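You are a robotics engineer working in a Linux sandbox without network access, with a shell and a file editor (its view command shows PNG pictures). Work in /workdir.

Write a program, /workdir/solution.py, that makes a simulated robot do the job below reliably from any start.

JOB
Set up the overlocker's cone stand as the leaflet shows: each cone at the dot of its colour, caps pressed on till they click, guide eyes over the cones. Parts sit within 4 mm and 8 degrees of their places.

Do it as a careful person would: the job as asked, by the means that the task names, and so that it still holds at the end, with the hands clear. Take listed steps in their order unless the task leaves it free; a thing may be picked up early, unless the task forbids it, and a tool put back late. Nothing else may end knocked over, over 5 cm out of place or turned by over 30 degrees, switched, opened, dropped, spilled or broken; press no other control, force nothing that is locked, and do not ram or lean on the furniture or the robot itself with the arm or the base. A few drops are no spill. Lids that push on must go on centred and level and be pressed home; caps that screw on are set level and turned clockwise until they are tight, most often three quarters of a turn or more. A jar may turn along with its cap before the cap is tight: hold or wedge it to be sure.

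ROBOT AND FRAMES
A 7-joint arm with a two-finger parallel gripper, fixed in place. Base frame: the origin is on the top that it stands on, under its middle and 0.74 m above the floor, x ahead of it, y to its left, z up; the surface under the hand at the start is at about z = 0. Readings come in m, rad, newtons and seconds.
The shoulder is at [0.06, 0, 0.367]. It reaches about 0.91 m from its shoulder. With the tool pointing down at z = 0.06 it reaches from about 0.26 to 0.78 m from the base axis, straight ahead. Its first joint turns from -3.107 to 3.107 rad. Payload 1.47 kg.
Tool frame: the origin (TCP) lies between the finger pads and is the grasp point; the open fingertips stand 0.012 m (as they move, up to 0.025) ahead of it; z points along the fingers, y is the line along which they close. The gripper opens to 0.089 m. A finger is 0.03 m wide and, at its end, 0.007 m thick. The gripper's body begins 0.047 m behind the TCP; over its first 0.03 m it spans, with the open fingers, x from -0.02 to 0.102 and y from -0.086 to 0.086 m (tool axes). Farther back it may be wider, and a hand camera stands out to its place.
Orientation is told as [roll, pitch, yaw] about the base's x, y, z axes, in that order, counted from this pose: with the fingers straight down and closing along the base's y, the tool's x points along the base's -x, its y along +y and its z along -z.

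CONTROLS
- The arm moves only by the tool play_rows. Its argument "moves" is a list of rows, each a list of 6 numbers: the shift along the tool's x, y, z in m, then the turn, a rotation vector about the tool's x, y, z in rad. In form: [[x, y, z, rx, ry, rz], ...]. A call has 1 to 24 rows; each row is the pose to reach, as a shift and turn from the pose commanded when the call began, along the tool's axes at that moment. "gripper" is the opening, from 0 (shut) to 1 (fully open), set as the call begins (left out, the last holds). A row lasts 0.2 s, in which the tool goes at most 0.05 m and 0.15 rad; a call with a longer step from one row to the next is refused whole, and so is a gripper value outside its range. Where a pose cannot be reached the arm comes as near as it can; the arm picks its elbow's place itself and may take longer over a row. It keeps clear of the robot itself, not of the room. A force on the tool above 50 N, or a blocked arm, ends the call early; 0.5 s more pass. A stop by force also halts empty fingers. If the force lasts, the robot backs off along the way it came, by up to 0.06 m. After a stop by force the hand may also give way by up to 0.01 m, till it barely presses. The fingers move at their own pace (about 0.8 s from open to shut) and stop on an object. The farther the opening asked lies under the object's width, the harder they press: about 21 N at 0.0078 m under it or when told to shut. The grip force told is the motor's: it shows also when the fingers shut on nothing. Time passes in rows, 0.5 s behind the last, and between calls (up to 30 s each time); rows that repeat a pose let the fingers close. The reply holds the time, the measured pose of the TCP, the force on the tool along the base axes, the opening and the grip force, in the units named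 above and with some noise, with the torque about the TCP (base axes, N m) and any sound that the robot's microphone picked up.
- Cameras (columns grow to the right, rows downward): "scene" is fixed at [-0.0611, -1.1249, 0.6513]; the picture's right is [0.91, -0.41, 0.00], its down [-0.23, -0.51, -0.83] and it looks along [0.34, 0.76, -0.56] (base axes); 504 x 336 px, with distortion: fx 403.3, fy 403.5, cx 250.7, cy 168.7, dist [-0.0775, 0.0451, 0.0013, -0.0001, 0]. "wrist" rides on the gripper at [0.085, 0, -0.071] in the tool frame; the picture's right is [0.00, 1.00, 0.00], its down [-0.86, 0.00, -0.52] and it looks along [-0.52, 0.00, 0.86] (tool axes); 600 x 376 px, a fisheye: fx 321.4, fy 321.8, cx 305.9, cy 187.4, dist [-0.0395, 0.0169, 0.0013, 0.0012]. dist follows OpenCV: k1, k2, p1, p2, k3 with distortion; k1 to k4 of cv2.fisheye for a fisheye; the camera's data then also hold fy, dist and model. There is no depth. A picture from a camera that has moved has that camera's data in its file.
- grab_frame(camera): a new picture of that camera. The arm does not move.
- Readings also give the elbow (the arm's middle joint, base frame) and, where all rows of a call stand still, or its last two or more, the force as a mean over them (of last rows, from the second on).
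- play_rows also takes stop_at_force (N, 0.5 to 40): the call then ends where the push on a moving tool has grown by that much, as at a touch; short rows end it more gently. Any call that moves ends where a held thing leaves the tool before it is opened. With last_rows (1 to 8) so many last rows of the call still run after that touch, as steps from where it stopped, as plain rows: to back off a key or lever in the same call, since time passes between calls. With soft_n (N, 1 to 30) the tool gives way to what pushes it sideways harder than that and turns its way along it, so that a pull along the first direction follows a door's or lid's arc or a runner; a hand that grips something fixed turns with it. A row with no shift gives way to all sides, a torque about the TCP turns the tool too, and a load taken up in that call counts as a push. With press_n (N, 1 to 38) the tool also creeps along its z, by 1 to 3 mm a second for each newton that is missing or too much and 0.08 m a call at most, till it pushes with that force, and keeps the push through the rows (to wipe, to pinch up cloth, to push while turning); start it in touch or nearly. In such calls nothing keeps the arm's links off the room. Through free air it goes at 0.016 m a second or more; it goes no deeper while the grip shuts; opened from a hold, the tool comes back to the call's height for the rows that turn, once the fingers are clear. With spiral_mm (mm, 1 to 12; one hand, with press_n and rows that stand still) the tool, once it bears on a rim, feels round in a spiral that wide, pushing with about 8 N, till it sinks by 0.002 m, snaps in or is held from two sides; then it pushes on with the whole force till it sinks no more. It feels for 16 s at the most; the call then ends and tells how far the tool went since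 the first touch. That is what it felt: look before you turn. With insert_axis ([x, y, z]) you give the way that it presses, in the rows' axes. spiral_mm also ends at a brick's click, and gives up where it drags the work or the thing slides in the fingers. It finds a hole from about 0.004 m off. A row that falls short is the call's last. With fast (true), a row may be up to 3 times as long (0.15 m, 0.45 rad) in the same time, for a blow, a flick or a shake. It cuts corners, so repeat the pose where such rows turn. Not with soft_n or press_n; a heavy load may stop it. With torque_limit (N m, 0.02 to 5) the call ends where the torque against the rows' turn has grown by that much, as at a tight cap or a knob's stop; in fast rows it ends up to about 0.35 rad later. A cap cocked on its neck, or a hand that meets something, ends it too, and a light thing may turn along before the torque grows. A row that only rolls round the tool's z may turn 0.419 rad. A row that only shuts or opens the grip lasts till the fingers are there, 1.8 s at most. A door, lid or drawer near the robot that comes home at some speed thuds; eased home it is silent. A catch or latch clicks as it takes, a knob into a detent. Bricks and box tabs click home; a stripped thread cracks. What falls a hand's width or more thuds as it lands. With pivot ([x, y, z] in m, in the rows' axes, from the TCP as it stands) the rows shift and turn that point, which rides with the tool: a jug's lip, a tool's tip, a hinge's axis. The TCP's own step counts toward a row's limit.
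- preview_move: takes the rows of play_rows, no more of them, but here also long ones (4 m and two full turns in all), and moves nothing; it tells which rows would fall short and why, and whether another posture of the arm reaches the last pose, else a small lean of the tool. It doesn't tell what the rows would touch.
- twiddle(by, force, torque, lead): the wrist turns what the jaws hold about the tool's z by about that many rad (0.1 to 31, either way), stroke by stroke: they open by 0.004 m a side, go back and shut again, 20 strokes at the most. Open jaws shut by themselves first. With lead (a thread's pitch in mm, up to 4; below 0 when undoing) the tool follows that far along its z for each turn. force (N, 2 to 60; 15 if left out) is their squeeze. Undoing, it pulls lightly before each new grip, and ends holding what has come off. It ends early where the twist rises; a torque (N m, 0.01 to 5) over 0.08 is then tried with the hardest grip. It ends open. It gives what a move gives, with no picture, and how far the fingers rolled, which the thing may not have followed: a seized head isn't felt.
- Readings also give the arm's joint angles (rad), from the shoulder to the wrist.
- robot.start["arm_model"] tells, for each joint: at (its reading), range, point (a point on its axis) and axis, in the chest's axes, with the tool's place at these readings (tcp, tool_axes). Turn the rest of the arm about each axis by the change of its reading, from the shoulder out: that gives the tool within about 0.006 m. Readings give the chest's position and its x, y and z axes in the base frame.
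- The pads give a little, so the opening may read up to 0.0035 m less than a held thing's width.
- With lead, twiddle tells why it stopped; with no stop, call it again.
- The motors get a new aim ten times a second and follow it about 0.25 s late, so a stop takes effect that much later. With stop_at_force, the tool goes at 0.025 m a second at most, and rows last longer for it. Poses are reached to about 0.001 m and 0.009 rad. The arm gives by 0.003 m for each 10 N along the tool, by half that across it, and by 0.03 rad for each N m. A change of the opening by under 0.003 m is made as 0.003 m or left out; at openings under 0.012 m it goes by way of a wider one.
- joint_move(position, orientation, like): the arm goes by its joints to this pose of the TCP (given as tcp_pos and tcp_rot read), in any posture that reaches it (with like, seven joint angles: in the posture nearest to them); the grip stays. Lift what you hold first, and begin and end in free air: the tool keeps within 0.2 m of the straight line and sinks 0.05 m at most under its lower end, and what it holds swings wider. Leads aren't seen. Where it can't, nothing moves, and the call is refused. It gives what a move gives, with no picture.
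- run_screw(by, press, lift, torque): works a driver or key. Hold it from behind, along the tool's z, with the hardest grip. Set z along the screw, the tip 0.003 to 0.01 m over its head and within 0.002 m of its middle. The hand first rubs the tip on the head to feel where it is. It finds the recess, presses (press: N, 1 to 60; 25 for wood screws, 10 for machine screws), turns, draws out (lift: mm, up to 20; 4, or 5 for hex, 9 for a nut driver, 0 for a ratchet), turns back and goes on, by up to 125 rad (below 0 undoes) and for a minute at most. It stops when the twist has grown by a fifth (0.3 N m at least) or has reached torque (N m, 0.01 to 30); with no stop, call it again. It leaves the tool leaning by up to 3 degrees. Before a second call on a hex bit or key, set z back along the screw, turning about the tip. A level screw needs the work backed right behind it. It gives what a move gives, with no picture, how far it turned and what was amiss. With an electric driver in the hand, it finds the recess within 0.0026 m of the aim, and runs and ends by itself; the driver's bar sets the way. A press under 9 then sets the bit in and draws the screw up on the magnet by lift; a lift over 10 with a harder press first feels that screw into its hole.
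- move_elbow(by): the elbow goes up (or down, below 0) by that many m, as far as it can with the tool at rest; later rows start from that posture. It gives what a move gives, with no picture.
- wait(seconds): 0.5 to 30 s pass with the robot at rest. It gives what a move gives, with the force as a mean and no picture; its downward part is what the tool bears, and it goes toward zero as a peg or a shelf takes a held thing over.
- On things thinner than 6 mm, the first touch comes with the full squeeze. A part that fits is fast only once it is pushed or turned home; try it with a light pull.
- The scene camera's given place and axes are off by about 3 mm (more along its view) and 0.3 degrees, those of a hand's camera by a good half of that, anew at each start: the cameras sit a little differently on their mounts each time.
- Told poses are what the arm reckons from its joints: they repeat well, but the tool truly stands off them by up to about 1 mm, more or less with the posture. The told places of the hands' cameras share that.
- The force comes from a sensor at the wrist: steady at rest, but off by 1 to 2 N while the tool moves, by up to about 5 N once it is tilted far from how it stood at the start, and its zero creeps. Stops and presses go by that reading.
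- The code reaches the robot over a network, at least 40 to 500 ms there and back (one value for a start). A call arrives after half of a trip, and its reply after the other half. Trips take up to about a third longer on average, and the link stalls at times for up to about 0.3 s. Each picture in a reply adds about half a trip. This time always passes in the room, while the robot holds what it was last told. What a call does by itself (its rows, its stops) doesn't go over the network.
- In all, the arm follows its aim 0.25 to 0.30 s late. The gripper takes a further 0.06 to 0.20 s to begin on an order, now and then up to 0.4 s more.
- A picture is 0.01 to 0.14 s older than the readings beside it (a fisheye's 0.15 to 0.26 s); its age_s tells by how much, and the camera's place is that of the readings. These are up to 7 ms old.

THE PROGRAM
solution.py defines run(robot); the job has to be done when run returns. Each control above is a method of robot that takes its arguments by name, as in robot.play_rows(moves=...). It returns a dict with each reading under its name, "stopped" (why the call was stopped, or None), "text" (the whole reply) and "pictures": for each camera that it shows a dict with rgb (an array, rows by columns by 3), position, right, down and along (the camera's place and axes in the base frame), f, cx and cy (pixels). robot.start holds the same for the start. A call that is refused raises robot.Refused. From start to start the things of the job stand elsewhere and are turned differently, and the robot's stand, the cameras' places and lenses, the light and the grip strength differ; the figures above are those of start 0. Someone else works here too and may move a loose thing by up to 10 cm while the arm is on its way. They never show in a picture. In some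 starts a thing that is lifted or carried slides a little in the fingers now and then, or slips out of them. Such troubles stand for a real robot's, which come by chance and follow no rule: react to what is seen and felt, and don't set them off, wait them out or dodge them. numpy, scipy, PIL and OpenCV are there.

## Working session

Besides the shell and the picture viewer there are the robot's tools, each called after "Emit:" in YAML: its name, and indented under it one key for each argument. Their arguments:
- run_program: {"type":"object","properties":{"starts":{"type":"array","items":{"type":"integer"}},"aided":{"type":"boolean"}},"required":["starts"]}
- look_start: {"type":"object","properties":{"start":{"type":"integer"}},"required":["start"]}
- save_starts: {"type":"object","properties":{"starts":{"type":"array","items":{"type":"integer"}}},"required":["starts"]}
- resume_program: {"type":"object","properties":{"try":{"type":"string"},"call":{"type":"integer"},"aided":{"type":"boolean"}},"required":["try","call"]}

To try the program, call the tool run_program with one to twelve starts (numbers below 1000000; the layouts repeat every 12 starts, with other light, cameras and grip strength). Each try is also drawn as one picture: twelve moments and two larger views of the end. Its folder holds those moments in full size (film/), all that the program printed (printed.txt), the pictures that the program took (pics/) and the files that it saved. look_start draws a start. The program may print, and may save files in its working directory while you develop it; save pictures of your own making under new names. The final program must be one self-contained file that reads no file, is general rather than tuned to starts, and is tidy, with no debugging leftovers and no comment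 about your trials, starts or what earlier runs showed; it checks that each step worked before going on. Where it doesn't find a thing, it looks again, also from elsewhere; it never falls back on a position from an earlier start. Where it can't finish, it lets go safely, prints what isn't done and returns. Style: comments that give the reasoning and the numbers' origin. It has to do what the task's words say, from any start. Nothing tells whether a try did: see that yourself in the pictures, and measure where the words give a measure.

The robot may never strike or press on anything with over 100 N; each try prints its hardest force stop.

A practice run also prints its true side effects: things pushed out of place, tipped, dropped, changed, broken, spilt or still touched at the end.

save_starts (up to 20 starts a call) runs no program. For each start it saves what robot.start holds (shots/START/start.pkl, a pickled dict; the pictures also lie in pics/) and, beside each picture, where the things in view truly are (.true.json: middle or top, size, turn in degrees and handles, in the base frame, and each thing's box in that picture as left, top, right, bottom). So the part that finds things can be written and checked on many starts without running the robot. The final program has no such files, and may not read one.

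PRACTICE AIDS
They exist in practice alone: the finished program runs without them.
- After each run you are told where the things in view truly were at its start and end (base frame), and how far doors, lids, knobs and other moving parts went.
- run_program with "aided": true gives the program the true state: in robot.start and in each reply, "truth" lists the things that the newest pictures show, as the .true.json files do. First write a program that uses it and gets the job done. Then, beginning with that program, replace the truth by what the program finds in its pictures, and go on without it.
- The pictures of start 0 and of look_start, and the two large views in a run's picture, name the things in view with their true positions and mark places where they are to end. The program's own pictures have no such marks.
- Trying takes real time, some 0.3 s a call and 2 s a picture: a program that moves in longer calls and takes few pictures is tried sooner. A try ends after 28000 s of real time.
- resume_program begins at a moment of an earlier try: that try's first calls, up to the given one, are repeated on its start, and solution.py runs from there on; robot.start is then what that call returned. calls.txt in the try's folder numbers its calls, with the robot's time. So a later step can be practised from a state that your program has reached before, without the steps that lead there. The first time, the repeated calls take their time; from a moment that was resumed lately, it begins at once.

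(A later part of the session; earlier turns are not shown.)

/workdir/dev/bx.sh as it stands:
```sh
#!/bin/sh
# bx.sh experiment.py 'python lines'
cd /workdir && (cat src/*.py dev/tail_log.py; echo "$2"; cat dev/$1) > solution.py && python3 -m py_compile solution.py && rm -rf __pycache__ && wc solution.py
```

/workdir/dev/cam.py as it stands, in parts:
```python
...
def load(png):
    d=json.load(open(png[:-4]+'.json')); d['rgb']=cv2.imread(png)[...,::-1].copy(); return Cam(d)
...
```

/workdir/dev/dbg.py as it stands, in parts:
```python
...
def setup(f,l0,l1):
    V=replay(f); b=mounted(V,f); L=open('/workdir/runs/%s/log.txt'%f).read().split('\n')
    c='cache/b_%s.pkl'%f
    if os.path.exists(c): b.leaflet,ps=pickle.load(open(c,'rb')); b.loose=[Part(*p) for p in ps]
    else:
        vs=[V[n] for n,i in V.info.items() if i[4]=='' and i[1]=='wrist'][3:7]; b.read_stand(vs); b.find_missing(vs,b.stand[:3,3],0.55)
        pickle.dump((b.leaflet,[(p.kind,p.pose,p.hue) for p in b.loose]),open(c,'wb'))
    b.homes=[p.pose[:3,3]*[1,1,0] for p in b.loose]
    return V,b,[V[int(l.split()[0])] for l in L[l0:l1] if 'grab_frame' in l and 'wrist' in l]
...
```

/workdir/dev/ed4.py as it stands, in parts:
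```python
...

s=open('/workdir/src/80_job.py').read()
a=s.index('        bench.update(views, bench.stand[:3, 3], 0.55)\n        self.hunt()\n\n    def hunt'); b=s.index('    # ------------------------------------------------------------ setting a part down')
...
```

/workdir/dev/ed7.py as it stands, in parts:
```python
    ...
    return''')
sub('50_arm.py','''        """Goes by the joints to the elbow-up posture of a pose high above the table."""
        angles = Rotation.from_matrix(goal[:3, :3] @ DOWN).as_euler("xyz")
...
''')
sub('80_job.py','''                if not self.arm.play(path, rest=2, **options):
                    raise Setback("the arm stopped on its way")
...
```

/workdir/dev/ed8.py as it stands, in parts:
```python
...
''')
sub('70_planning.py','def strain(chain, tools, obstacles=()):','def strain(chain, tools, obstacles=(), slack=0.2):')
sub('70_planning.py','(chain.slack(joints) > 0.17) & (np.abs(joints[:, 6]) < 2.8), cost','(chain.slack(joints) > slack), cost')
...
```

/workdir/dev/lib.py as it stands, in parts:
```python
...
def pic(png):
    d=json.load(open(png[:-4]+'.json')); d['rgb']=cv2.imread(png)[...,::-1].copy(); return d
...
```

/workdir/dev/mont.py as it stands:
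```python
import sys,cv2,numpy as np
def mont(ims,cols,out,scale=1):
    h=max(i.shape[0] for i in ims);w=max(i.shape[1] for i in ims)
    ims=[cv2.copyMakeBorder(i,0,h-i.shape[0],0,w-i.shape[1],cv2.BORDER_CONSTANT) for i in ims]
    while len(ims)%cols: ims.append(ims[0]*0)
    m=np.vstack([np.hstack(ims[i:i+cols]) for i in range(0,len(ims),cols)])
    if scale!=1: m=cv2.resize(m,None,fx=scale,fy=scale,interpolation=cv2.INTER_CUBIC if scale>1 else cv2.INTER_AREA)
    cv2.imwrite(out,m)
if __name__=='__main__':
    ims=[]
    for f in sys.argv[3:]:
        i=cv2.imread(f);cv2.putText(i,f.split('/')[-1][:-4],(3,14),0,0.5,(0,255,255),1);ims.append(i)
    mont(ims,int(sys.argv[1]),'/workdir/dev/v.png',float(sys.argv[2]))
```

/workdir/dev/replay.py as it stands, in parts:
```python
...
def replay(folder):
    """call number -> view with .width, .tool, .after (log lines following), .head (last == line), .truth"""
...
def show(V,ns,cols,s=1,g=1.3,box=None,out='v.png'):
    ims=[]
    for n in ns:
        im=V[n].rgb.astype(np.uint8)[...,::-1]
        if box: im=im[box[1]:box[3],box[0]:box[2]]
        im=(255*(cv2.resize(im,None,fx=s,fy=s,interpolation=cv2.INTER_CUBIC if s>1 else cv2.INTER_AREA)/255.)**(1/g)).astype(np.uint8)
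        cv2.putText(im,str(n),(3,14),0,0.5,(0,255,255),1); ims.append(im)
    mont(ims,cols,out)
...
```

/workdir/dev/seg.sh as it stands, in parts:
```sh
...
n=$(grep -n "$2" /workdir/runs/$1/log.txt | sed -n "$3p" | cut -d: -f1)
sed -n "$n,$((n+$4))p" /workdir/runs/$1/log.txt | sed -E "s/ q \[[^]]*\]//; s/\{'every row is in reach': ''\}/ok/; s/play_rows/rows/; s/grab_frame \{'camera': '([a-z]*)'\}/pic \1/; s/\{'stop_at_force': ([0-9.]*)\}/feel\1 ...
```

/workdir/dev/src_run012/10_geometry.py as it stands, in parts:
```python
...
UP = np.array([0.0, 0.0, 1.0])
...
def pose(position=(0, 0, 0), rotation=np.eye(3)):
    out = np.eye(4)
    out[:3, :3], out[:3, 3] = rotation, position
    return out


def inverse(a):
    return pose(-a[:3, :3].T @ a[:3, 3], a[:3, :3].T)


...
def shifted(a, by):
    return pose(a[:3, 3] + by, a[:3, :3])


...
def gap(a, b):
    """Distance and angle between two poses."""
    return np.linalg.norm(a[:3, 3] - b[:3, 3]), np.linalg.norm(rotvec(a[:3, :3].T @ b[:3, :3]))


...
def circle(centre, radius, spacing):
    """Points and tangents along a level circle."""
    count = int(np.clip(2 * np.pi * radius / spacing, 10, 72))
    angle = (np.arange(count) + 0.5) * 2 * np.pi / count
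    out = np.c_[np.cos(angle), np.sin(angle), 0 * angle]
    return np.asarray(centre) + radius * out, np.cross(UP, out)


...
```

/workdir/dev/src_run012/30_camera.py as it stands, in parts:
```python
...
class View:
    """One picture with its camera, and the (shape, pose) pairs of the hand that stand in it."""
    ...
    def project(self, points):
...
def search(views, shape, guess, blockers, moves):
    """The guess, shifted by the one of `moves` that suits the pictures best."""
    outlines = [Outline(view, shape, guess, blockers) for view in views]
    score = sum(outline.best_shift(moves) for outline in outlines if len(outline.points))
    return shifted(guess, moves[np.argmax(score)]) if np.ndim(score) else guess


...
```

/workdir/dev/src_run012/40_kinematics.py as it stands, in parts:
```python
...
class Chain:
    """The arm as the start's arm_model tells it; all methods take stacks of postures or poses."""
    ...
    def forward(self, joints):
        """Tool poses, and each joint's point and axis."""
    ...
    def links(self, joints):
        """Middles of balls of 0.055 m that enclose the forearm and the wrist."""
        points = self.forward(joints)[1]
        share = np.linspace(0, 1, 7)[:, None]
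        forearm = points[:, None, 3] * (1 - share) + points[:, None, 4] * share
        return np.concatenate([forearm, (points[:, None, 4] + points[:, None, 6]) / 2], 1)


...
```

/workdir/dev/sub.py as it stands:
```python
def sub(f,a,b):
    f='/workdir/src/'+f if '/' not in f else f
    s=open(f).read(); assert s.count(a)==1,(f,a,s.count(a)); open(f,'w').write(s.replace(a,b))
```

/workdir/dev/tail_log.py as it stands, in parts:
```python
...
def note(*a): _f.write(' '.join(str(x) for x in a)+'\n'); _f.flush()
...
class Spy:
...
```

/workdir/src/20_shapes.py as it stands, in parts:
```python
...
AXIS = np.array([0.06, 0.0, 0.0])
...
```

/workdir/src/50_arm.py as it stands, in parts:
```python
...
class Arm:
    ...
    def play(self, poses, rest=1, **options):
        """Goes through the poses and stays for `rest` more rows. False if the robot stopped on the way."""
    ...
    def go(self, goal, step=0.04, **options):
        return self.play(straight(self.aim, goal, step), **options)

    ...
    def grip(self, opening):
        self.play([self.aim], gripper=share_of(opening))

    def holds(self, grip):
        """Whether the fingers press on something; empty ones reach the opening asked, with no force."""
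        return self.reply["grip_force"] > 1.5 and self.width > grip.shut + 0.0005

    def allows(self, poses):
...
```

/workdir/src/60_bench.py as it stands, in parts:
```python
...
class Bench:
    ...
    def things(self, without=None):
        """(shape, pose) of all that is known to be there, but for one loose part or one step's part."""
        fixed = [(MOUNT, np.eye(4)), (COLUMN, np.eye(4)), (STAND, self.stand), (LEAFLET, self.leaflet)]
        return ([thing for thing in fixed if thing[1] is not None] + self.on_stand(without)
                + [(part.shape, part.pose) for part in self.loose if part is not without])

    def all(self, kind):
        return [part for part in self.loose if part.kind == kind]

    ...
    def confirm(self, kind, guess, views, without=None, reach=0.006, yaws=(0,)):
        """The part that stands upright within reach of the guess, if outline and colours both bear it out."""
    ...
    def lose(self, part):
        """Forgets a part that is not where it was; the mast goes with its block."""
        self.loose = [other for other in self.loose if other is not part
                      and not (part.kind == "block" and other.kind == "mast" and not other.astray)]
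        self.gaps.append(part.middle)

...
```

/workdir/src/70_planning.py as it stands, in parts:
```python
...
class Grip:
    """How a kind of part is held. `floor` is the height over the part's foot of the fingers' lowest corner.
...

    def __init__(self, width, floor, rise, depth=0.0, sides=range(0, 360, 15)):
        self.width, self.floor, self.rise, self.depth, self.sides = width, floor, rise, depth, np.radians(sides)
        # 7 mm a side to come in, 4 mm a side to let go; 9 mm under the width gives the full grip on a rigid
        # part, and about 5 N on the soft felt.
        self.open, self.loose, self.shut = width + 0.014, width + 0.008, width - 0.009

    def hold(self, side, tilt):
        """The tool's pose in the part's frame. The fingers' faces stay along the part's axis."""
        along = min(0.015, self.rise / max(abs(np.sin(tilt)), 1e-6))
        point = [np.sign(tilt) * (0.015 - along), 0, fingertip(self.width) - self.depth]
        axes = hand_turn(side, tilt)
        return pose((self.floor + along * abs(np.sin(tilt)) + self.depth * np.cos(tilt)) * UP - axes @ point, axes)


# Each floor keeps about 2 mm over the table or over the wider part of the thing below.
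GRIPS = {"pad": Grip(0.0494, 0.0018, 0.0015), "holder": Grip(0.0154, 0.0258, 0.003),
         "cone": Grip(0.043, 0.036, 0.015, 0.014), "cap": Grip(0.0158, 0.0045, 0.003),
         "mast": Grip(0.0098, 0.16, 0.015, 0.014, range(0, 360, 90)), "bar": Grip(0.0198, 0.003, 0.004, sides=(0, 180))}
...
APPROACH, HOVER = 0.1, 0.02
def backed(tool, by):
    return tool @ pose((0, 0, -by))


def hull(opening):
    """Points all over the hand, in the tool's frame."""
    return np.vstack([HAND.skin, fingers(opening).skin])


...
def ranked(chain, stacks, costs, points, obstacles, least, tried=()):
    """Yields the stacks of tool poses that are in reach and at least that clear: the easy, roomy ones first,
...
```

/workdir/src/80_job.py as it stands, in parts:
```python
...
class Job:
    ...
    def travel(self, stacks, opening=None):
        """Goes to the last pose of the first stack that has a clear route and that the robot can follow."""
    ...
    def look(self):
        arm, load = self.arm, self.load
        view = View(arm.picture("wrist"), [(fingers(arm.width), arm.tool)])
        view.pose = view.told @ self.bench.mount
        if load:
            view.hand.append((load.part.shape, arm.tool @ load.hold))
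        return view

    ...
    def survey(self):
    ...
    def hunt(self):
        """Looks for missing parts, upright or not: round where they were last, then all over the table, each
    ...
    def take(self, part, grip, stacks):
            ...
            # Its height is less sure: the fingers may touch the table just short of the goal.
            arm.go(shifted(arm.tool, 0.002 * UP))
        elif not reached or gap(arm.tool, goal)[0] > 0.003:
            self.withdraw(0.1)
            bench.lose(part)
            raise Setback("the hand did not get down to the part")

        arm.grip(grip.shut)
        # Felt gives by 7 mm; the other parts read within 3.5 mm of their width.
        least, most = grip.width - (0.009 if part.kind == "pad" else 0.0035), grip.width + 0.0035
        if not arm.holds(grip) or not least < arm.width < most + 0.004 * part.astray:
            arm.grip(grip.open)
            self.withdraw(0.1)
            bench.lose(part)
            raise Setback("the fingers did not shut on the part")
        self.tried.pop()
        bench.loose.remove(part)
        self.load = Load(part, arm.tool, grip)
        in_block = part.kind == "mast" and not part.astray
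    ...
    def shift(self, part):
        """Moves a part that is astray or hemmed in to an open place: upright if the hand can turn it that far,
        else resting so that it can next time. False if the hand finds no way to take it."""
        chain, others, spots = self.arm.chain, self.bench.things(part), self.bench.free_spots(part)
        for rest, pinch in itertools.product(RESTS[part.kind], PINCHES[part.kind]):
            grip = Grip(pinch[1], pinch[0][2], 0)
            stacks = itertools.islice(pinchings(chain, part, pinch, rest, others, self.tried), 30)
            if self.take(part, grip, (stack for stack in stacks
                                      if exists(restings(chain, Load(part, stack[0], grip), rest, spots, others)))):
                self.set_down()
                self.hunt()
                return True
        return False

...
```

```bash
cd /workdir && grep -E "^RES|mast in block|Error" runs/015_start9/log.txt | cut -c1-150
```

```text
   mast in block 0.8888888888888888 0.2716049382716049 [-0.0037 -0.2086  0.006 ] [0.0001 0.0003]
RES tilt 0 up -0.7 sq 6.0 moved 1.2 z 0.0 dz 0.5 Fz 1.4 w 44.1 g 2.7 | w 44.1 g 2.6
RES tilt 0 up -0.7 sq 9.0 moved 1.1 z -0.5 dz 1.0 Fz 1.7 w 41.6 g 3.9 | w 41.6 g 4.0
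RES tilt 0 up 0.0 sq 6.0 moved 0.9 z 0.1 dz 1.1 Fz 2.4 w 41.6 g 4.1 | w 41.3 g 3.7
RES tilt 0 up 0.0 sq 9.0 moved 0.5 z 0.0 dz 0.5 Fz 0.0 w 43.0 g 11.5 | w 39.9 g 0.4
RES tilt 0 up 1.0 sq 6.0 moved 5.8 z 0.1 dz -0.4 Fz 0.2 w 43.0 g 7.7 | w 45.5 g 5.5
RES tilt 0 up 1.0 sq 9.0 moved 1.4 z 0.2 dz 1.1 Fz 2.4 w 42.0 g 3.9 | w 41.6 g 3.6
RES tilt 0 up 2.0 sq 6.0 moved 0.6 z -0.3 dz 0.6 Fz 0.4 w 44.8 g 2.3 | w 43.0 g 0.0
RES tilt 0 up 2.0 sq 9.0 moved 2.7 z -0.6 dz 0.4 Fz 0.3 w 43.0 g 11.1 | w 38.8 g 0.7
RES tilt -0.2 up -0.7 sq 6.0 moved 2.6 z -0.3 dz 0.2 Fz 1.1 w 45.8 g 5.2 | w 44.8 g 2.5
RES tilt -0.2 up -0.7 sq 9.0 moved 3.1 z 0.1 dz 0.7 Fz 2.7 w 39.2 g 8.9 | w 36.0 g 13.3
RES tilt -0.2 up 0.0 sq 6.0 moved 0.9 z -0.5 dz 0.5 Fz 1.7 w 44.1 g 2.3 | w 44.1 g 2.3
RES tilt -0.2 up 0.0 sq 9.0 moved 0.7 z -0.3 dz 1.0 Fz 2.4 w 41.6 g 4.0 | w 41.6 g 3.9
RES tilt -0.2 up 1.0 sq 6.0 moved 0.6 z -0.8 dz 0.4 Fz 0.4 w 44.8 g 6.2 | w 43.0 g 2.4
RES tilt -0.2 up 1.0 sq 9.0 moved 0.9 z 0.2 dz 0.9 Fz 2.7 w 41.6 g 4.6 | w 41.3 g 4.0
RES tilt -0.2 up 2.0 sq 6.0 moved 0.5 z -0.0 dz 0.6 Fz 1.8 w 44.1 g 2.4 | w 44.1 g 2.2
RES tilt -0.2 up 2.0 sq 9.0 moved 0.5 z -0.3 dz 1.3 Fz 2.3 w 41.6 g 4.1 | w 41.6 g 4.0
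RES tilt 0.5 up -0.7 sq 6.0 moved 3.9 z 0.6 dz 0.7 Fz 1.8 w 42.3 g 4.0 | w 42.3 g 3.9
RES tilt 0.5 up -0.7 sq 9.0 moved 1.4 z -0.1 dz 1.1 Fz 2.3 w 41.3 g 3.2 | w 48.6 g 1.2
RES tilt 0.5 up 0.0 sq 6.0 moved 1.2 z 0.0 dz -0.1 Fz 1.2 w 44.4 g 6.8 | w 48.3 g 3.9
RES tilt 0.5 up 0.0 sq 9.0 moved 0.7 z 0.1 dz 1.3 Fz 2.9 w 42.0 g 5.0 | w 41.6 g 4.3
RES tilt 0.5 up 1.0 sq 6.0 moved 0.8 z 0.3 dz 0.5 Fz 1.6 w 44.4 g 2.7 | w 44.4 g 2.4
RES tilt 0.5 up 1.0 sq 9.0 moved 1.1 z 0.3 dz 0.8 Fz 2.8 w 42.0 g 4.9 | w 42.0 g 4.6
RES tilt 0.5 up 2.0 sq 6.0 moved 0.5 z -1.5 dz 0.9 Fz 1.1 w 42.3 g 4.2 | w 42.3 g 3.9
RES tilt 0.5 up 2.0 sq 9.0 moved 1.7 z 0.4 dz 1.0 Fz 2.8 w 42.0 g 3.5 | w 42.0 g 4.5
```

```bash
cd /workdir && cat > dev/exp_pad.py <<'EOF'


def run(robot):
    robot=Spy(robot); job=Job(robot); arm,bench=job.arm,job.bench
    job.survey()
    part=min(bench.all('pad'),key=lambda p:abs(np.linalg.norm(p.middle-AXIS)-0.55)); grip=GRIPS['pad']
    def rd():
        r=arm.reply; return '%.1f/%.1f'%(1e3*arm.width,r['grip_force'])
    for rep,sqs in itertools.product(range(6),PLANS):
        others=bench.things(part); tilt=(0,-0.2,0.5)[rep%3]
        stacks=[[backed(part.pose@grip.hold(s,tilt),by) for by in np.linspace(0,APPROACH,5)] for s in grip.sides]
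        st=job.travel(ranked(arm.chain,stacks,np.zeros(len(stacks)),hull(grip.open),others,0.003),grip.open)
        if st is None: note('RES none',tilt); continue
        planned=part.pose; seen=bench.confirm('pad',part.pose,[job.look()],part,reach=0.015)
        if not seen:
            note('RES lost'); bench.lose(part); job.hunt(); part=min(bench.all('pad'),key=lambda p:np.linalg.norm(p.middle-part.middle)); continue
        part.pose=seen.pose; goal=part.pose@inverse(planned)@st[0]
        arm.go(backed(goal,0.02),rest=0); arm.go(goal,0.005); o=[]
        for sq in sqs: arm.grip(grip.width-sq); o.append(rd())
        o.append('|')
        for k in range(2): arm.play([arm.aim],rest=0); o.append(rd())
        o.append('up'); arm.go(shifted(goal,0.02*UP),0.02); o.append(rd()); o.append(str(arm.reply['stopped'] or '')[:20])
        for k in range(2): arm.play([arm.aim],rest=0); o.append(rd())
        if rep<2: job.look()
        arm.go(shifted(goal,0.001*UP),0.01); arm.grip(grip.open); arm.go(st[-1])
        note('RES',tilt,[round(s*1e3) for s in sqs],'mv %.1f'%(1e3*gap(planned,part.pose)[0]),*o)
EOF
dev/bx.sh exp_pad.py "PLANS=[(0.009,),(0.002,0.0055,0.009),(0.014,),(0.022,)]"
```

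```text
  1886  13156 104058 solution.py
```

Emit:
run_program:
  starts: [9]
  aided: true

```text
start 9: the program ran to its end; ended at 490 s after 394 calls; force stops 0; side effects: none; picture: runs/016_start9/film.png
truly, at the start (base frame, m): felt pad middle [0.658, -0.138, 0.004], turned 173.0 degrees; cone holder middle [0.573, -0.004, 0.019], turned -174.0 degrees; thread cone middle [0.243, -0.386, 0.038], turned -174.0 degrees; felt pad middle [0.231, -0.186, 0.004], turned -152.0 degrees; cone holder middle [0.222, -0.088, 0.019], turned -172.0 degrees; thread cone middle [0.166, -0.276, 0.038], turned 178.0 degrees; felt pad middle [0.756, -0.162, 0.004], turned -165.0 degrees; cone holder middle [0.643, -0.066, 0.019], turned -149.0 degrees; thread cone middle [0.679, -0.274, 0.038], turned 176.0 degrees; felt pad middle [0.14, -0.185, 0.004], turned 161.0 degrees; cone holder middle [0.151, -0.072, 0.019], turned 172.0 degrees; thread cone middle [0.788, -0.259, 0.038], turned 176.0 degrees; mast middle [-0.005, -0.21, 0.106], turned -173.0 degrees; thread guide bar middle [0.393, -0.041, 0.009], turned -168.0 degrees; cone cap middle [0.733, -0.061, 0.01], turned -141.0 degrees; cone cap middle [0.825, -0.03, 0.01], turned 166.0 degrees
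truly, at the end (base frame, m): felt pad middle [0.67, -0.161, 0.004], turned 176.0 degrees; cone holder middle [0.573, -0.004, 0.019], turned -174.0 degrees; thread cone middle [0.243, -0.386, 0.038], turned -174.0 degrees; felt pad middle [0.231, -0.186, 0.004], turned -152.0 degrees; cone holder middle [0.222, -0.088, 0.019], turned -172.0 degrees; thread cone middle [0.166, -0.276, 0.038], turned 178.0 degrees; felt pad middle [0.756, -0.162, 0.004], turned -165.0 degrees; cone holder middle [0.643, -0.066, 0.019], turned -149.0 degrees; thread cone middle [0.679, -0.274, 0.038], turned 176.0 degrees; felt pad middle [0.14, -0.185, 0.004], turned 161.0 degrees; cone holder middle [0.151, -0.072, 0.019], turned 172.0 degrees; thread cone middle [0.788, -0.259, 0.038], turned 176.0 degrees; mast middle [-0.005, -0.21, 0.106], turned -173.0 degrees; thread guide bar middle [0.393, -0.041, 0.009], turned -168.0 degrees; cone cap middle [0.733, -0.061, 0.01], turned -141.0 degrees; cone cap middle [0.825, -0.03, 0.01], turned 166.0 degrees
```

```bash
cd /workdir && grep -E "^RES|Error" runs/016_start9/log.txt | cut -c1-150
```

```text
RES 0 [9] mv 1.2 42.0/4.5 | 42.0/4.4 42.0/4.4 up 41.6/4.4  41.6/3.8 41.6/3.8
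RES 0 [2, 6, 9] mv 0.8 46.9/1.1 43.7/2.3 45.5/12.8 | 44.1/5.9 44.1/8.7 up 40.3/0.0 stopped in row 2: th 40.3/0.1 40.3/0.1
RES 0 [14] mv 1.0 38.1/8.6 | 38.1/8.1 38.1/7.9 up 38.1/7.8  38.1/8.4 38.1/8.4
RES 0 [22] mv 0.7 33.9/21.8 | 33.9/22.1 33.9/21.7 up 33.9/21.6  33.9/21.8 33.9/21.6
RES -0.2 [9] mv 1.5 43.7/12.9 | 44.1/3.1 43.0/7.1 up 41.6/3.9  41.6/3.3 42.0/3.5
RES -0.2 [2, 6, 9] mv 2.4 47.9/1.0 42.3/3.6 41.3/4.0 | 41.3/4.1 41.3/4.3 up 41.3/4.3  41.3/4.2 41.3/4.5
RES -0.2 [14] mv 0.9 37.4/9.0 | 37.4/9.2 37.4/9.5 up 37.4/9.3  37.4/9.0 37.4/8.7
RES -0.2 [22] mv 1.0 34.7/17.6 | 33.9/22.1 33.9/22.4 up 33.6/22.3  33.6/21.9 33.6/22.0
RES 0.5 [9] mv 4.3 41.6/5.5 | 42.3/4.5 42.3/4.6 up 42.0/4.4  42.0/4.3 42.0/4.7
RES 0.5 [2, 6, 9] mv 2.0 46.9/1.1 44.1/2.5 45.8/13.1 | 40.3/19.0 41.6/4.6 up 41.6/5.0  41.6/4.7 41.6/4.8
RES 0.5 [14] mv 1.4 38.1/9.5 | 38.5/9.0 38.5/9.1 up 38.5/8.9  38.5/9.5 38.5/9.1
RES 0.5 [22] mv 1.9 35.3/16.9 | 34.3/22.5 34.3/22.5 up 34.3/22.1  34.3/22.0 34.3/22.4
RES 0 [9] mv 0.5 42.0/4.1 | 42.0/3.7 42.0/3.7 up 42.0/4.3  42.0/3.4 42.0/3.9
RES 0 [2, 6, 9] mv 1.3 46.5/1.3 43.7/2.1 50.4/0.1 | 40.3/9.7 40.9/5.0 up 40.3/0.0 stopped in row 3: th 40.3/0.2 40.3/0.2
RES 0 [14] mv 3.1 37.4/9.2 | 37.4/9.0 37.4/9.0 up 37.4/9.0  37.4/8.9 37.4/8.9
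RES 0 [22] mv 0.9 34.7/17.8 | 33.9/22.2 33.9/21.8 up 33.9/21.9  33.9/22.4 33.9/22.4
RES -0.2 [9] mv 0.7 41.3/5.0 | 41.3/4.9 41.3/4.6 up 41.6/4.1  41.6/4.1 41.6/4.2
RES -0.2 [2, 6, 9] mv 3.1 47.9/0.3 47.3/7.4 39.5/5.6 | 39.5/5.6 39.5/6.3 up 39.5/5.7  39.5/5.7 39.5/6.2
RES -0.2 [14] mv 1.2 38.1/8.7 | 38.1/8.7 38.1/9.0 up 37.4/8.8  37.4/8.4 37.4/8.4
RES -0.2 [22] mv 0.7 33.9/21.4 | 33.9/22.4 33.9/22.3 up 33.9/21.8  33.9/22.2 33.9/21.7
RES 0.5 [9] mv 3.4 42.0/4.5 | 42.0/4.4 42.0/4.8 up 42.0/4.6  42.0/4.2 42.0/4.1
RES 0.5 [2, 6, 9] mv 1.1 47.3/1.5 48.3/8.3 40.9/6.1 | 40.9/6.0 40.9/5.3 up 40.3/6.0  40.3/5.5 40.3/4.9
RES 0.5 [14] mv 1.7 38.5/9.3 | 38.5/9.3 38.5/9.1 up 38.1/9.6  38.1/9.1 38.1/8.9
RES 0.5 [22] mv 1.1 35.7/19.6 | 34.3/22.4 34.3/22.7 up 34.3/22.1  34.3/21.6 34.3/22.4
```

```bash
cd /workdir/dev && cat > t_x.py <<'EOF'
from replay import *
V=replay('016_start9'); ns=[n for n,i in V.info.items() if i[1]=='wrist' and i[2]<0.05]
print(ns,[V.info[n][2] for n in ns])
show(V,ns[:4],4,s=1.6,g=1.6,box=(200,130,410,300))
EOF
python3 t_x.py
```

```text
[46, 63, 78, 93, 108, 125, 140, 155] [0.0416, 0.0403, 0.0381, 0.0339, 0.042, 0.0413, 0.0374, 0.0336]
```

View /workdir/dev/v.png

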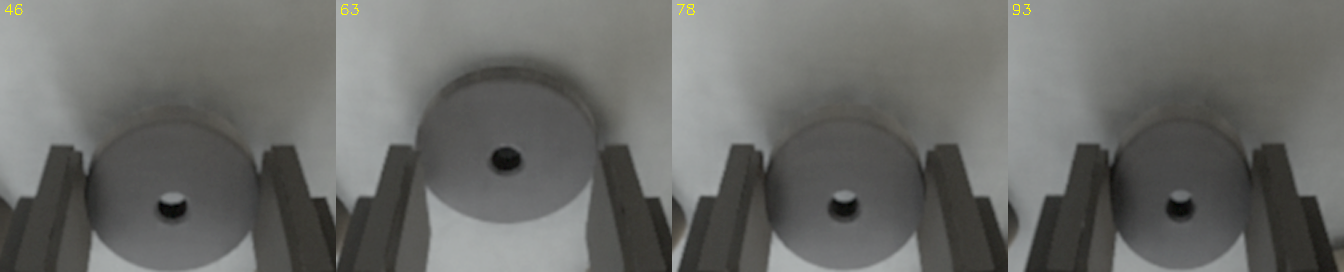

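```bash
cd /workdir && cat > dev/ed9.py <<'EOF'
from sub import sub
import re
sub('70_planning.py','''    def __init__(self, width, floor, rise, depth=0.0, sides=range(0, 360, 15)):
        self.width, self.floor, self.rise, self.depth, self.sides = width, floor, rise, depth, np.radians(sides)
        # 7 mm a side to come in, 4 mm a side to let go; 9 mm under the width gives the full grip on a rigid
        # part, and about 5 N on the soft felt.
        self.open, self.loose, self.shut = width + 0.014, width + 0.008, width - 0.009
''','''    def __init__(self, width, floor, rise, depth=0.0, sides=range(0, 360, 15), squash=0.0):
        self.width, self.floor, self.rise, self.depth, self.sides = width, floor, rise, depth, np.radians(sides)
        # 7 mm a side to come in, 4 mm a side to let go; 9 mm under the width gives the full grip on a rigid
        # part. Felt holds steadily once it is squashed by 11 mm, which takes 8 N, and its hole is still open.
        self.open, self.loose, self.squash = width + 0.014, width + 0.008, squash
        self.shut = width - max(0.009, squash + 0.0025)
''')
sub('70_planning.py','Grip(0.0494, 0.0018, 0.0015), "holder"','Grip(0.0494, 0.0018, 0.0015, squash=0.011), "holder"')
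sub('80_job.py','grip = Grip(pinch[1], pinch[0][2], 0)','grip = Grip(pinch[1], pinch[0][2], 0, squash=GRIPS[part.kind].squash)')
sub('80_job.py','''        # Felt gives by 7 mm; the other parts read within 3.5 mm of their width.
        least, most = grip.width - (0.009 if part.kind == "pad" else 0.0035), grip.width + 0.0035
''','''        # The opening reads within 3.5 mm of a held part's width; a crooked pinch makes it wider.
        least, most = grip.width - grip.squash - 0.0035, grip.width + 0.0035
''')
sub('50_arm.py','''    def holds(self, grip):
        """Whether the fingers press on something; empty ones reach the opening asked, with no force."""
        return self.reply["grip_force"] > 1.5 and self.width > grip.shut + 0.0005
''','''    def holds(self):
        """Whether the fingers press on something other than each other."""
        return self.reply["grip_force"] > 1.5 and self.width > 0.004
''')
f='/workdir/src/80_job.py'; s=open(f).read(); s=re.sub(r'holds\((self\.)?(load\.)?grip\)','holds()',s); open(f,'w').write(s)
EOF
cd dev && python3 ed9.py && cd .. && grep -n "holds(" src/*.py | grep -v "holds()" ; dev/build.sh; dev/ev.sh 014_start10 | awk '/== fetch cap/{c++} c>=3' | grep -vE "foot \[|seated|spiral|no route" | head -24;  grep -n "^no route" runs/014_start*/log.txt | cut -d: -f1 | uniq -c; grep -h "^straighten" runs/014*/log.txt | awk '{print ($NF>0.015)}' | sort | uniq -c;  grep -h -A2 "^straighten" runs/014_start9/log.txt | sed -E 's/F \[[^]]*\]//; s/  +/ /g' | cut -c1-170 | head -12
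```

```text
src/50_arm.py:64:    def holds(self):
  1860  13075 102422 solution.py
867:== fetch cap [0.743 0.463 -0. ] [0.593 0.815 0.032 0.192 -0.8 -0. ] 
877:== place cap [0.433 0.151 0.099] [0.404 0.397 0.133 -0.919 -0.803 -0.007 ] foot 0.099
895:== press ('cap', 2)
950:!! setback cap on pin 4 no cap is to be seen where the hand can take it
977:== fetch cap [0.618 0.567 -0. ] [0.792 0.791 0.033 -0.007 -0.5 -0. ] 
988:== place cap [0.382 0.100 0.099] [0.288 0.336 0.132 1.285 -0.499 -0. ] foot 0.099
1006:== press ('cap', 3)
1018:== fetch mast [0.220 -0.159 0.03 ] [-0.779 0.230 0.218 0.074 0.352 -0.002 ] 
1021:!! setback mast a part is not where it was
1043:missing {'mast': 1}
1068:== fetch mast [0.231 -0.145 0.005] [-0.682 0.225 0.194 1.529 0.496 -0.000] 
1079:== place mast [0.488 0.147 0.014] [0.337 0.458 0.203 0.451 0.499 0.000] foot 0.014
1092:!! setback mast the part is not to be seen in its place
1116:== fetch bar [0.364 0.249 0. ] [0.685 0.393 0.028 0.412 -0. -0. ] 
1127:== place bar [0.488 0.147 0.200] [0.332 0.453 0.228 0.458 -0. -0. ] foot 0.200
     75 runs/014_start10/log.txt
      1 runs/014_start11/log.txt
      3 runs/014_start9/log.txt
      4 0
     37 1
straighten [-0.44 -0.92 -0.67 2.59 -0.58 1.28 0.53] [-1.3 -0.7 0. 2.63 -0. 1.1 0. ] 0.03
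 ! joint_move refused it found no way there; nothing moved
 29 play_rows 1 40.4 [0.1416, -0.2904, 0.3401] [-0.004, 0.11, 1.845] w 0.0889 0.0 q [-0.44 -0.92 -0.67 2.59 -0.58 1.28 0.53] 
--
straighten [ 0.18 -0.2 -0.92 2.14 -0.18 1.07 0.16] [-0.79 -0.12 0. 2.15 -0. 1.05 0.02] 0.03
 33 joint_move 0 65.3 [0.3769, -0.3194, 0.34] [0.004, 0.057, 2.335] w 0.0626 0.1 q [-0.75 -0.12 -0.04 2.14 -0.01 1.05 0.03] 
 34 play_rows 1 66.2 [0.3768, -0.3194, 0.34] [0.004, 0.057, 2.335] w 0.0626 0.2 q [-0.74 -0.12 -0.04 2.14 -0.01 1.05 0.03] 
--
straighten [ 0.25 0.57 -0.67 1.61 0.08 0.62 0.57] [-0.29 0.48 -0. 1.6 -0.46 0.67 0.89] 0.03
 153 joint_move 0 293.1 [0.7061, -0.2394, 0.316] [0.0, 0.527, 2.259] w 0.0889 0.0 q [-0.3 0.48 0. 1.6 -0.47 0.67 0.9 ] 
 154 play_rows 1 294.0 [0.7063, -0.2391, 0.3159] [0.0, 0.525, 2.259] w 0.0889 0.0 q [-0.3 0.48 0. 1.6 -0.47 0.67 0.9 ] 
--
```

```bash
cd /workdir && sed -n '903,952p' runs/014_start10/log.txt | sed -E "s/F \[[^]]*\]//; s/  +/ /g; s/\{'every row is in reach': ''\}/ok/" | cut -c1-200 | awk '!/^no route/ || c++<3' | head -16; grep -c "joint_move refused" runs/014*/log.txt;  grep -h -B1 -A1 "move_elbow" runs/014*/log.txt | sed -E 's/F \[[^]]*\]//; s/  +/ /g' | cut -c1-170 | grep -v play_rows
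```

```text
 502 play_rows 3 892.6 [0.4326, 0.1509, 0.1607] [0.0, -0.002, -2.618] w 0.0 22.7 q [-0.24 0.64 0.87 1.93 2.5 -0.87 -2.7 ] 
 503 preview_move {'would fall short': 'row 10, 11, 12, 13, 14, 15, 16, 17, 18, 19 (row 10: the arm is stretched; short by 0.013 m and 0.017 rad; another posture of the arm reaches the last pose)'}
no route False [ 0.7933 0.7438 0.1214 -0.0079 -0.5 -0. ]
 504 preview_move {'would fall short': 'row 11, 12, 13, 14, 15, 16, 17, 18 (row 11: joint 7 at its end (1 is at the shoulder); short by 0.022 m and 0.0 rad; another posture of the arm reaches the last
no route False [ 0.7752 0.7456 0.1214 0.272 -0.5 -0. ]
 505 preview_move {'would fall short': 'row 10, 11, 12, 13, 14, 15, 16, 17, 18, 19 (row 10: the arm is stretched; short by 0.024 m and 0.017 rad; another posture of the arm reaches the last pose)'}
no route False [ 0.8114 0.7458 0.1214 -0.2878 -0.5 0. ]
 506 preview_move {'would fall short': 'row 9, 10, 11, 12, 13, 14, 15, 16, 17, 18, 19, 20, 21, 22, 23, 24 (row 9: the arm is stretched; short by 0.019 m and 0.122 rad; another posture of the arm reach
 507 preview_move {'would fall short': 'row 16, 17, 18, 19 (row 16: the arm is stretched; short by 0.005 m and 0.0 rad; another posture of the arm reaches the last pose)'}
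 508 preview_move {'would fall short': 'row 5, 6, 7, 8, 9, 10, 11, 12, 13, 14, 15, 16, 17, 18, 19, 20, 21, 22, 23, 24 (row 5: joint 6, 7 at its end (1 is at the shoulder); short by 0.011 m and 0.087 r
 509 preview_move {'would fall short': 'row 14, 17, 18, 19, 20 (row 14: joint 7 at its end (1 is at the shoulder); short by 0.005 m and 0.0 rad; another posture of the arm reaches the last pose)'}
 510 preview_move {'would fall short': 'row 16, 17, 18, 19 (row 16: the arm is stretched; short by 0.025 m and 0.0 rad; another posture of the arm reaches the last pose)'}
 511 preview_move {'would fall short': 'row 14, 15, 16, 17, 18, 19, 20, 21, 22 (row 14: joint 7 at its end (1 is at the shoulder); short by 0.026 m and 0.0 rad; another posture of the arm reaches the 
 512 preview_move {'would fall short': 'row 12, 13, 14, 15, 16, 17, 18, 19 (row 12: the arm is stretched; short by 0.007 m and 0.0 rad; another posture of the arm reaches the last pose)'}
 513 preview_move {'would fall short': 'row 12, 13, 14, 15, 16, 17, 18, 19, 20 (row 12: the arm is stretched; short by 0.026 m and 0.035 rad; another posture of the arm reaches the last pose)'}
 514 preview_move {'would fall short': 'row 14, 15, 16, 17, 18, 19, 20 (row 14: joint 7 at its end (1 is at the shoulder); short by 0.024 m and 0.0 rad; another posture of the arm reaches the last pos
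runs/014_start10/log.txt:0
runs/014_start11/log.txt:0
runs/014_start8/log.txt:0
runs/014_start9/log.txt:1
straighten [ 1.4 0.66 -0.38 1.98 -1.66 0.78 2.59] [ 2.16 1.42 -1.18 2.12 0.26 0.05 1.4 ] -1.0
 260 move_elbow 0 {'by': 0.2} 476.1 [0.4764, 0.4396, 0.1612] [0.01, 1.15, -3.129] w 0.0156 25.6 q [ 1.21 0.62 -0.16 1.99 -1.73 0.88 2.57] {'out of reach, approached as fa
--
straighten [ 1.2 0.8 -0.14 1.91 -1.78 0.9 2.69] [ 2.14 1.6 -1.1 2.02 0.5 0.06 1.34] -1.0
 263 move_elbow 0 {'by': 0.2} 479.5 [0.4761, 0.4398, 0.0964] [0.011, 1.15, -3.128] w 0.0156 25.5 q [ 1.2 0.8 -0.14 1.91 -1.78 0.9 2.69] {'out of reach, approached as far 
--
straighten [-0.42 0.59 0.85 2.31 0.11 -0.08 -0.86] [ 0.43 0.39 0.05 2.14 1.49 0.27 -1.9 ] 0.004191886725996634
 435 move_elbow 0 {'by': 0.2} 792.1 [0.5631, 0.2615, 0.169] [-0.003, 0.644, -2.168] w 0.0156 22.1 q [ 0.3 0.4 0.21 2.15 1.43 0.22 -1.87] {'out of reach, approached as far
--
straighten [-0.65 1.14 -0.88 1.55 0.28 0.87 1.66] [-1.3 0.87 -0.02 1.52 -0.7 0.99 2.21] -1.0
 321 move_elbow 0 {'by': 0.2} 572.1 [0.1091, -0.6, 0.0887] [0.0, 0.588, 0.084] w 0.0444 27.0 q [-1.16 0.88 -0.2 1.52 -0.53 0.94 2.13] {'out of reach, approached as far as
```

```bash
cd /workdir && sed -n '867,903p' runs/014_start10/log.txt | grep -E " q \[|^==|^str" | sed -E "s/\{[^}]*\}//; s/ [0-9.]+ \[.* q \[/ q [/; s/  +/ /g" | cut -c1-110; python3 - <<'EOF'
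import re,glob,numpy as np
for f in sorted(glob.glob('/workdir/runs/01[024]*/log.txt')):
    Q=np.array([m.split() for m in re.findall(r' q \[([^]]*)\]',open(f).read())],float)
    fl=(abs(Q[:,4])>1.6)&(Q[:,5]<0)
    print(f.split('/')[-2],'flipped',fl.sum(),'runs',(np.diff(fl*1)>0).sum(),end='; ')
EOF
```

```text
== fetch cap [ 0.7436 0.4634 -0. ] [ 0.5934 0.8156 0.0327 0.192 -0.8 -0. ] 
 480 play_rows 2 q [ 0.37 1.23 0.36 1.3 0.26 -0.14 -0.7 ] 
 481 play_rows 13 q [ 0.47 1.47 0.28 0.91 0.25 0.01 -0.64] {'the forearm leant on something, up to 4 N': ''}
 482 play_rows 2 q [ 0.47 1.47 0.28 0.91 0.25 0. -0.65] {'the forearm leant on something, up to 6 N': ''}
 483 play_rows 5 q [ 0.35 1.18 0.37 1.38 0.25 -0.16 -0.7 ] 
 485 play_rows 9 q [ 1. 0.51 -0.28 2.17 1. -0.36 -0.46] 
 486 play_rows 10 q [ 1.35 0.52 -0.35 2.38 1.91 -0.68 -0.43] 
== place cap [0.4336 0.1516 0.0991] [ 0.4047 0.3975 0.1331 -0.9196 -0.803 -0.007 ] foot 0.09909993537037605
 488 play_rows 1 q [ 1.35 0.52 -0.35 2.38 1.91 -0.68 -0.43] 
 489 play_rows 13 q [ 1.37 0.61 -0.35 2.39 1.85 -0.63 -0.32] stopped in row 13: the force on the tool changed 
 490 play_rows 6 q [ 1.38 0.62 -0.36 2.39 1.84 -0.63 -0.29] 
 491 play_rows 3 q [ 1.38 0.64 -0.35 2.39 1.83 -0.62 -0.27] stopped in row 3: the force on the tool changed by
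 492 play_rows 2 q [ 1.38 0.64 -0.35 2.39 1.83 -0.62 -0.27] 
 493 play_rows 5 q [ 1.31 0.44 -0.32 2.38 1.95 -0.73 -0.53] 
 496 play_rows 9 q [ 0.14 0.32 0.32 2.02 2.96 -0.67 -2.9 ] 
 497 play_rows 6 q [-0.02 0.52 0.55 1.89 2.78 -0.83 -2.94] 
== press ('cap', 2)
 498 play_rows 2 q [-0.04 0.57 0.58 1.91 2.71 -0.79 -2.88] 
 499 play_rows 6 q [-0.15 0.64 0.75 1.92 2.55 -0.82 -2.74] stopped in row 6: the force on the tool changed by 
 500 play_rows 8 q [-0.15 0.64 0.75 1.92 2.54 -0.82 -2.73] 
 501 play_rows 8 q [-0.15 0.64 0.75 1.92 2.54 -0.82 -2.73] {'heard': 'snap'}
 502 play_rows 3 q [-0.24 0.64 0.87 1.93 2.5 -0.87 -2.7 ] 
010_start4 flipped 0 runs 0; 010_start5 flipped 0 runs 0; 010_start6 flipped 0 runs 0; 010_start7 flipped 0 runs 0; 012_start0 flipped 0 runs 0; 012_start8 flipped 5 runs 1; 012_start9 flipped 12 runs 1; 014_start10 flipped 15 runs 1; 014_start11 flipped 0 runs 0; 014_start8 flipped 0 runs 0; 014_start9 flipped 4 runs 1; 
```

```bash
cd /workdir && grep -h -oE "\{'[^}]*\}$" runs/0*/log.txt | grep -vE "reach|short|stopped in row|camera|went since" | sed -E 's/[0-9.]+/N/g' | sort | uniq -c | sort -rn | head -12; grep -n "leant" runs/0*/log.txt | sed -E "s/F \[[^]]*\]//; s/  +/ /g; s/runs\///; s/log.txt:[0-9]*://" | cut -c1-230; cat > dev/t_x.py <<'EOF'
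from lib import *
st=pickle.load(open('/workdir/shots/10/start.pkl','rb')); ch=Chain(st)
print(st['arm_model']['at']); 
q=np.array([[0.47,1.47,0.28,0.91,0.25,0.01,-0.64]]); T,P,A=ch.forward(q)
print(P[0].round(3)); print(A[0].round(2)); print(ch.links(q)[0].round(3))
T,P,A=ch.forward(np.zeros((1,7))); print(P[0].round(3)); print(A[0].round(2))
EOF
cd dev; python3 t_x.py
```

```text
    295 {'hardest press of base, trunk or arm so far': 'N N', 'stops so far': N}
     40 {'heard': 'snap'}
     39 {'holder': N}
     28 {'mast': N}
     24 {'heard': 'thud'}
     13 {'cone': N}
     11 {'bar': N}
     10 {'mean force': [-N, -N, N]}
     10 {'cap': N}
      9 {'mean force': [N, -N, -N]}
      8 {'mast': N, 'bar': N}
      6 {'mean force': [-N, -N, -N]}
012_start8/ 252 play_rows 14 {'stop_at_force': 3.0} 659.1 [0.3611, -0.2414, 0.0394] [0.012, 1.217, -3.129] w 0.0295 21.5 q [ 0.72 -1.59 -2.6 2.4 -1.6 -0.35 -0.74] stopped in row 13: the arm was blocked (forearm on something outsid
014_start10/ 481 play_rows 13 {'stop_at_force': 4} 859.6 [0.7368, 0.458, 0.0333] [0.005, 0.799, -2.35] w 0.0299 0.1 q [ 0.47 1.47 0.28 0.91 0.25 0.01 -0.64] {'the forearm leant on something, up to 4 N': ''}
014_start10/ 482 play_rows 2 {'gripper': 0.076} 861.0 [0.7372, 0.4579, 0.034] [0.007, 0.803, -2.35] w 0.0156 25.5 q [ 0.47 1.47 0.28 0.91 0.25 0. -0.65] {'the forearm leant on something, up to 6 N': ''}
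014_start10/ 483 play_rows 5 862.7 [0.7059, 0.427, 0.0779] [0.005, 0.799, -2.351] w 0.0156 25.7 q [ 0.35 1.18 0.37 1.38 0.25 -0.16 -0.7 ] {'the forearm leant on something, up to 8 N': ''}
[1.23447, -0.56653, -0.82013, 2.56267, -0.47176, 1.04057, -2.3897]
[[0.06  0.    0.367]
 [0.06  0.    0.367]
 [0.32  0.132 0.396]
 [0.318 0.147 0.346]
 [0.55  0.334 0.16 ]
 [0.55  0.334 0.16 ]
 [0.661 0.381 0.136]]
[[ 0.    0.    1.  ]
 [-0.45  0.89  0.  ]
 [ 0.89  0.45  0.1 ]
 [-0.46  0.84  0.28]
 [ 0.51  0.51 -0.69]
 [-0.27  0.86  0.43]
 [ 0.51  0.51 -0.7 ]]
[[0.318 0.147 0.346]
 [0.356 0.178 0.315]
 [0.395 0.21  0.284]
 [0.434 0.241 0.253]
 [0.472 0.272 0.222]
 [0.511 0.303 0.191]
 [0.55  0.334 0.16 ]
 [0.605 0.358 0.148]]
[[ 0.06   0.     0.367]
 [ 0.06   0.     0.367]
 [ 0.06  -0.     0.66 ]
 [ 0.112  0.     0.66 ]
 [ 0.035 -0.     1.002]
 [ 0.035 -0.     1.002]
 [-0.041 -0.     1.099]]
[[ 0.  0.  1.]
 [-0.  1.  0.]
 [-0.  0.  1.]
 [-0.  1. -0.]
 [-0. -0.  1.]
 [-0.  1.  0.]
 [-0. -0.  1.]]
```

```bash
cd /workdir/dev && cat > t_x.py <<'EOF'
from lib import *
ims=[]
for k in range(12):
    st=pickle.load(open('/workdir/shots/%d/start.pkl'%k,'rb')); ch=Chain(st); v=View(st['pictures']['scene'])
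    q=np.array([st['joint angles']]); T,P,A=ch.forward(q); px=v.project(P[0,4])
    print(k,px.round(0),end=' ')
import re
for f in sorted(glob.glob('/workdir/runs/01[124]*/log.txt')):
    q=None; i=0; fs=sorted(glob.glob(os.path.dirname(f)+'/pics/*.png'),key=lambda f:int(f.split('/')[-1].split('_')[0])); fs=[x for x in fs if '/000_' not in x]
    for l in open(f):
        m=re.search(r' q \[([^]]*)\]',l)
        if m: q=np.array([m[1].split()],float)
        if 'grab_frame' in l:
            if 'scene' in l and q is not None:
                v=View(pic(fs[i])); T,P,A=ch.forward(q); print('\n',fs[i].split('runs/')[1],v.project(P[0,4]).round(0),end='')
            i+=1
EOF
python3 t_x.py
```

```text
0 [205. -51.] 1 [240.  14.] 2 [122.  26.] 3 [140. -72.] 4 [233. -12.] 5 [176.  31.] 6 [216. -48.] 7 [212. -70.] 8 [115.  46.] 9 [261.  17.] 10 [282.  21.] 11 [269. -37.] 
 011_start10/pics/005_scene.png [254.  -8.]
 011_start10/pics/343_scene.png [276.   5.]
 011_start8/pics/005_scene.png [123.  71.]
 011_start8/pics/316_scene.png [235.  77.]
 011_start9/pics/005_scene.png [223.   6.]
 011_start9/pics/341_scene.png [258.  24.]
 012_start0/pics/005_scene.png [186. -62.]
 012_start0/pics/521_scene.png [161.  53.]
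 012_start8/pics/005_scene.png [123.  71.]
 012_start8/pics/984_scene.png [292. 130.]
 012_start9/pics/005_scene.png [223.   6.]
 012_start9/pics/421_scene.png [283. 119.]
 014_start10/pics/007_scene.png [253.  -8.]
 014_start11/pics/005_scene.png [256. -54.]
 014_start8/pics/005_scene.png [123.  71.]
 014_start9/pics/005_scene.png [223.   6.]
```

```bash
cd /workdir/dev && cat > t_x.py <<'EOF'
from lib import *
import re
ch=Chain(pickle.load(open('/workdir/shots/8/start.pkl','rb'))); ims=[]
for f,pn in (('012_start8','984'),('012_start9','421'),('011_start8','316'),('011_start8','005')):
    L=open('/workdir/runs/%s/log.txt'%f).read(); L=L if pn!='005' else L[:L.index("'scene'")]
    q=np.array([re.findall(r' q \[([^]]*)\]',L)[-1].split()],float)
    v=View(pic('/workdir/runs/%s/pics/%s_scene.png'%(f,pn))); T,P,A=ch.forward(q); s=2.5
    im=cv2.resize(v.rgb.astype(np.uint8)[...,::-1],None,fx=s,fy=s,interpolation=cv2.INTER_CUBIC)
    def ball(p,r,c):
        d=(p-v.eye)@v.pose[:3,2]; cv2.circle(im,tuple((v.project(p)*s).astype(int).tolist()),int(r/d*v.focal[0]*s),c,1)
    for p in ch.links(q)[0]: ball(p,0.055,(0,0,255))
    for sg,c in ((-1,(0,255,0)),(1,(255,0,0))):
        for t in (0.05,0.09): ball(P[0,4]+sg*t*A[0,5],0.004,c)
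    c=(v.project(P[0,4])*s).astype(int); x0=int(np.clip(c[0]-300,0,im.shape[1]-600)); ims.append(im[:450,x0:x0+600])
mont(ims,2,'v.png')
EOF
python3 t_x.py
```

```text
(no output)
```

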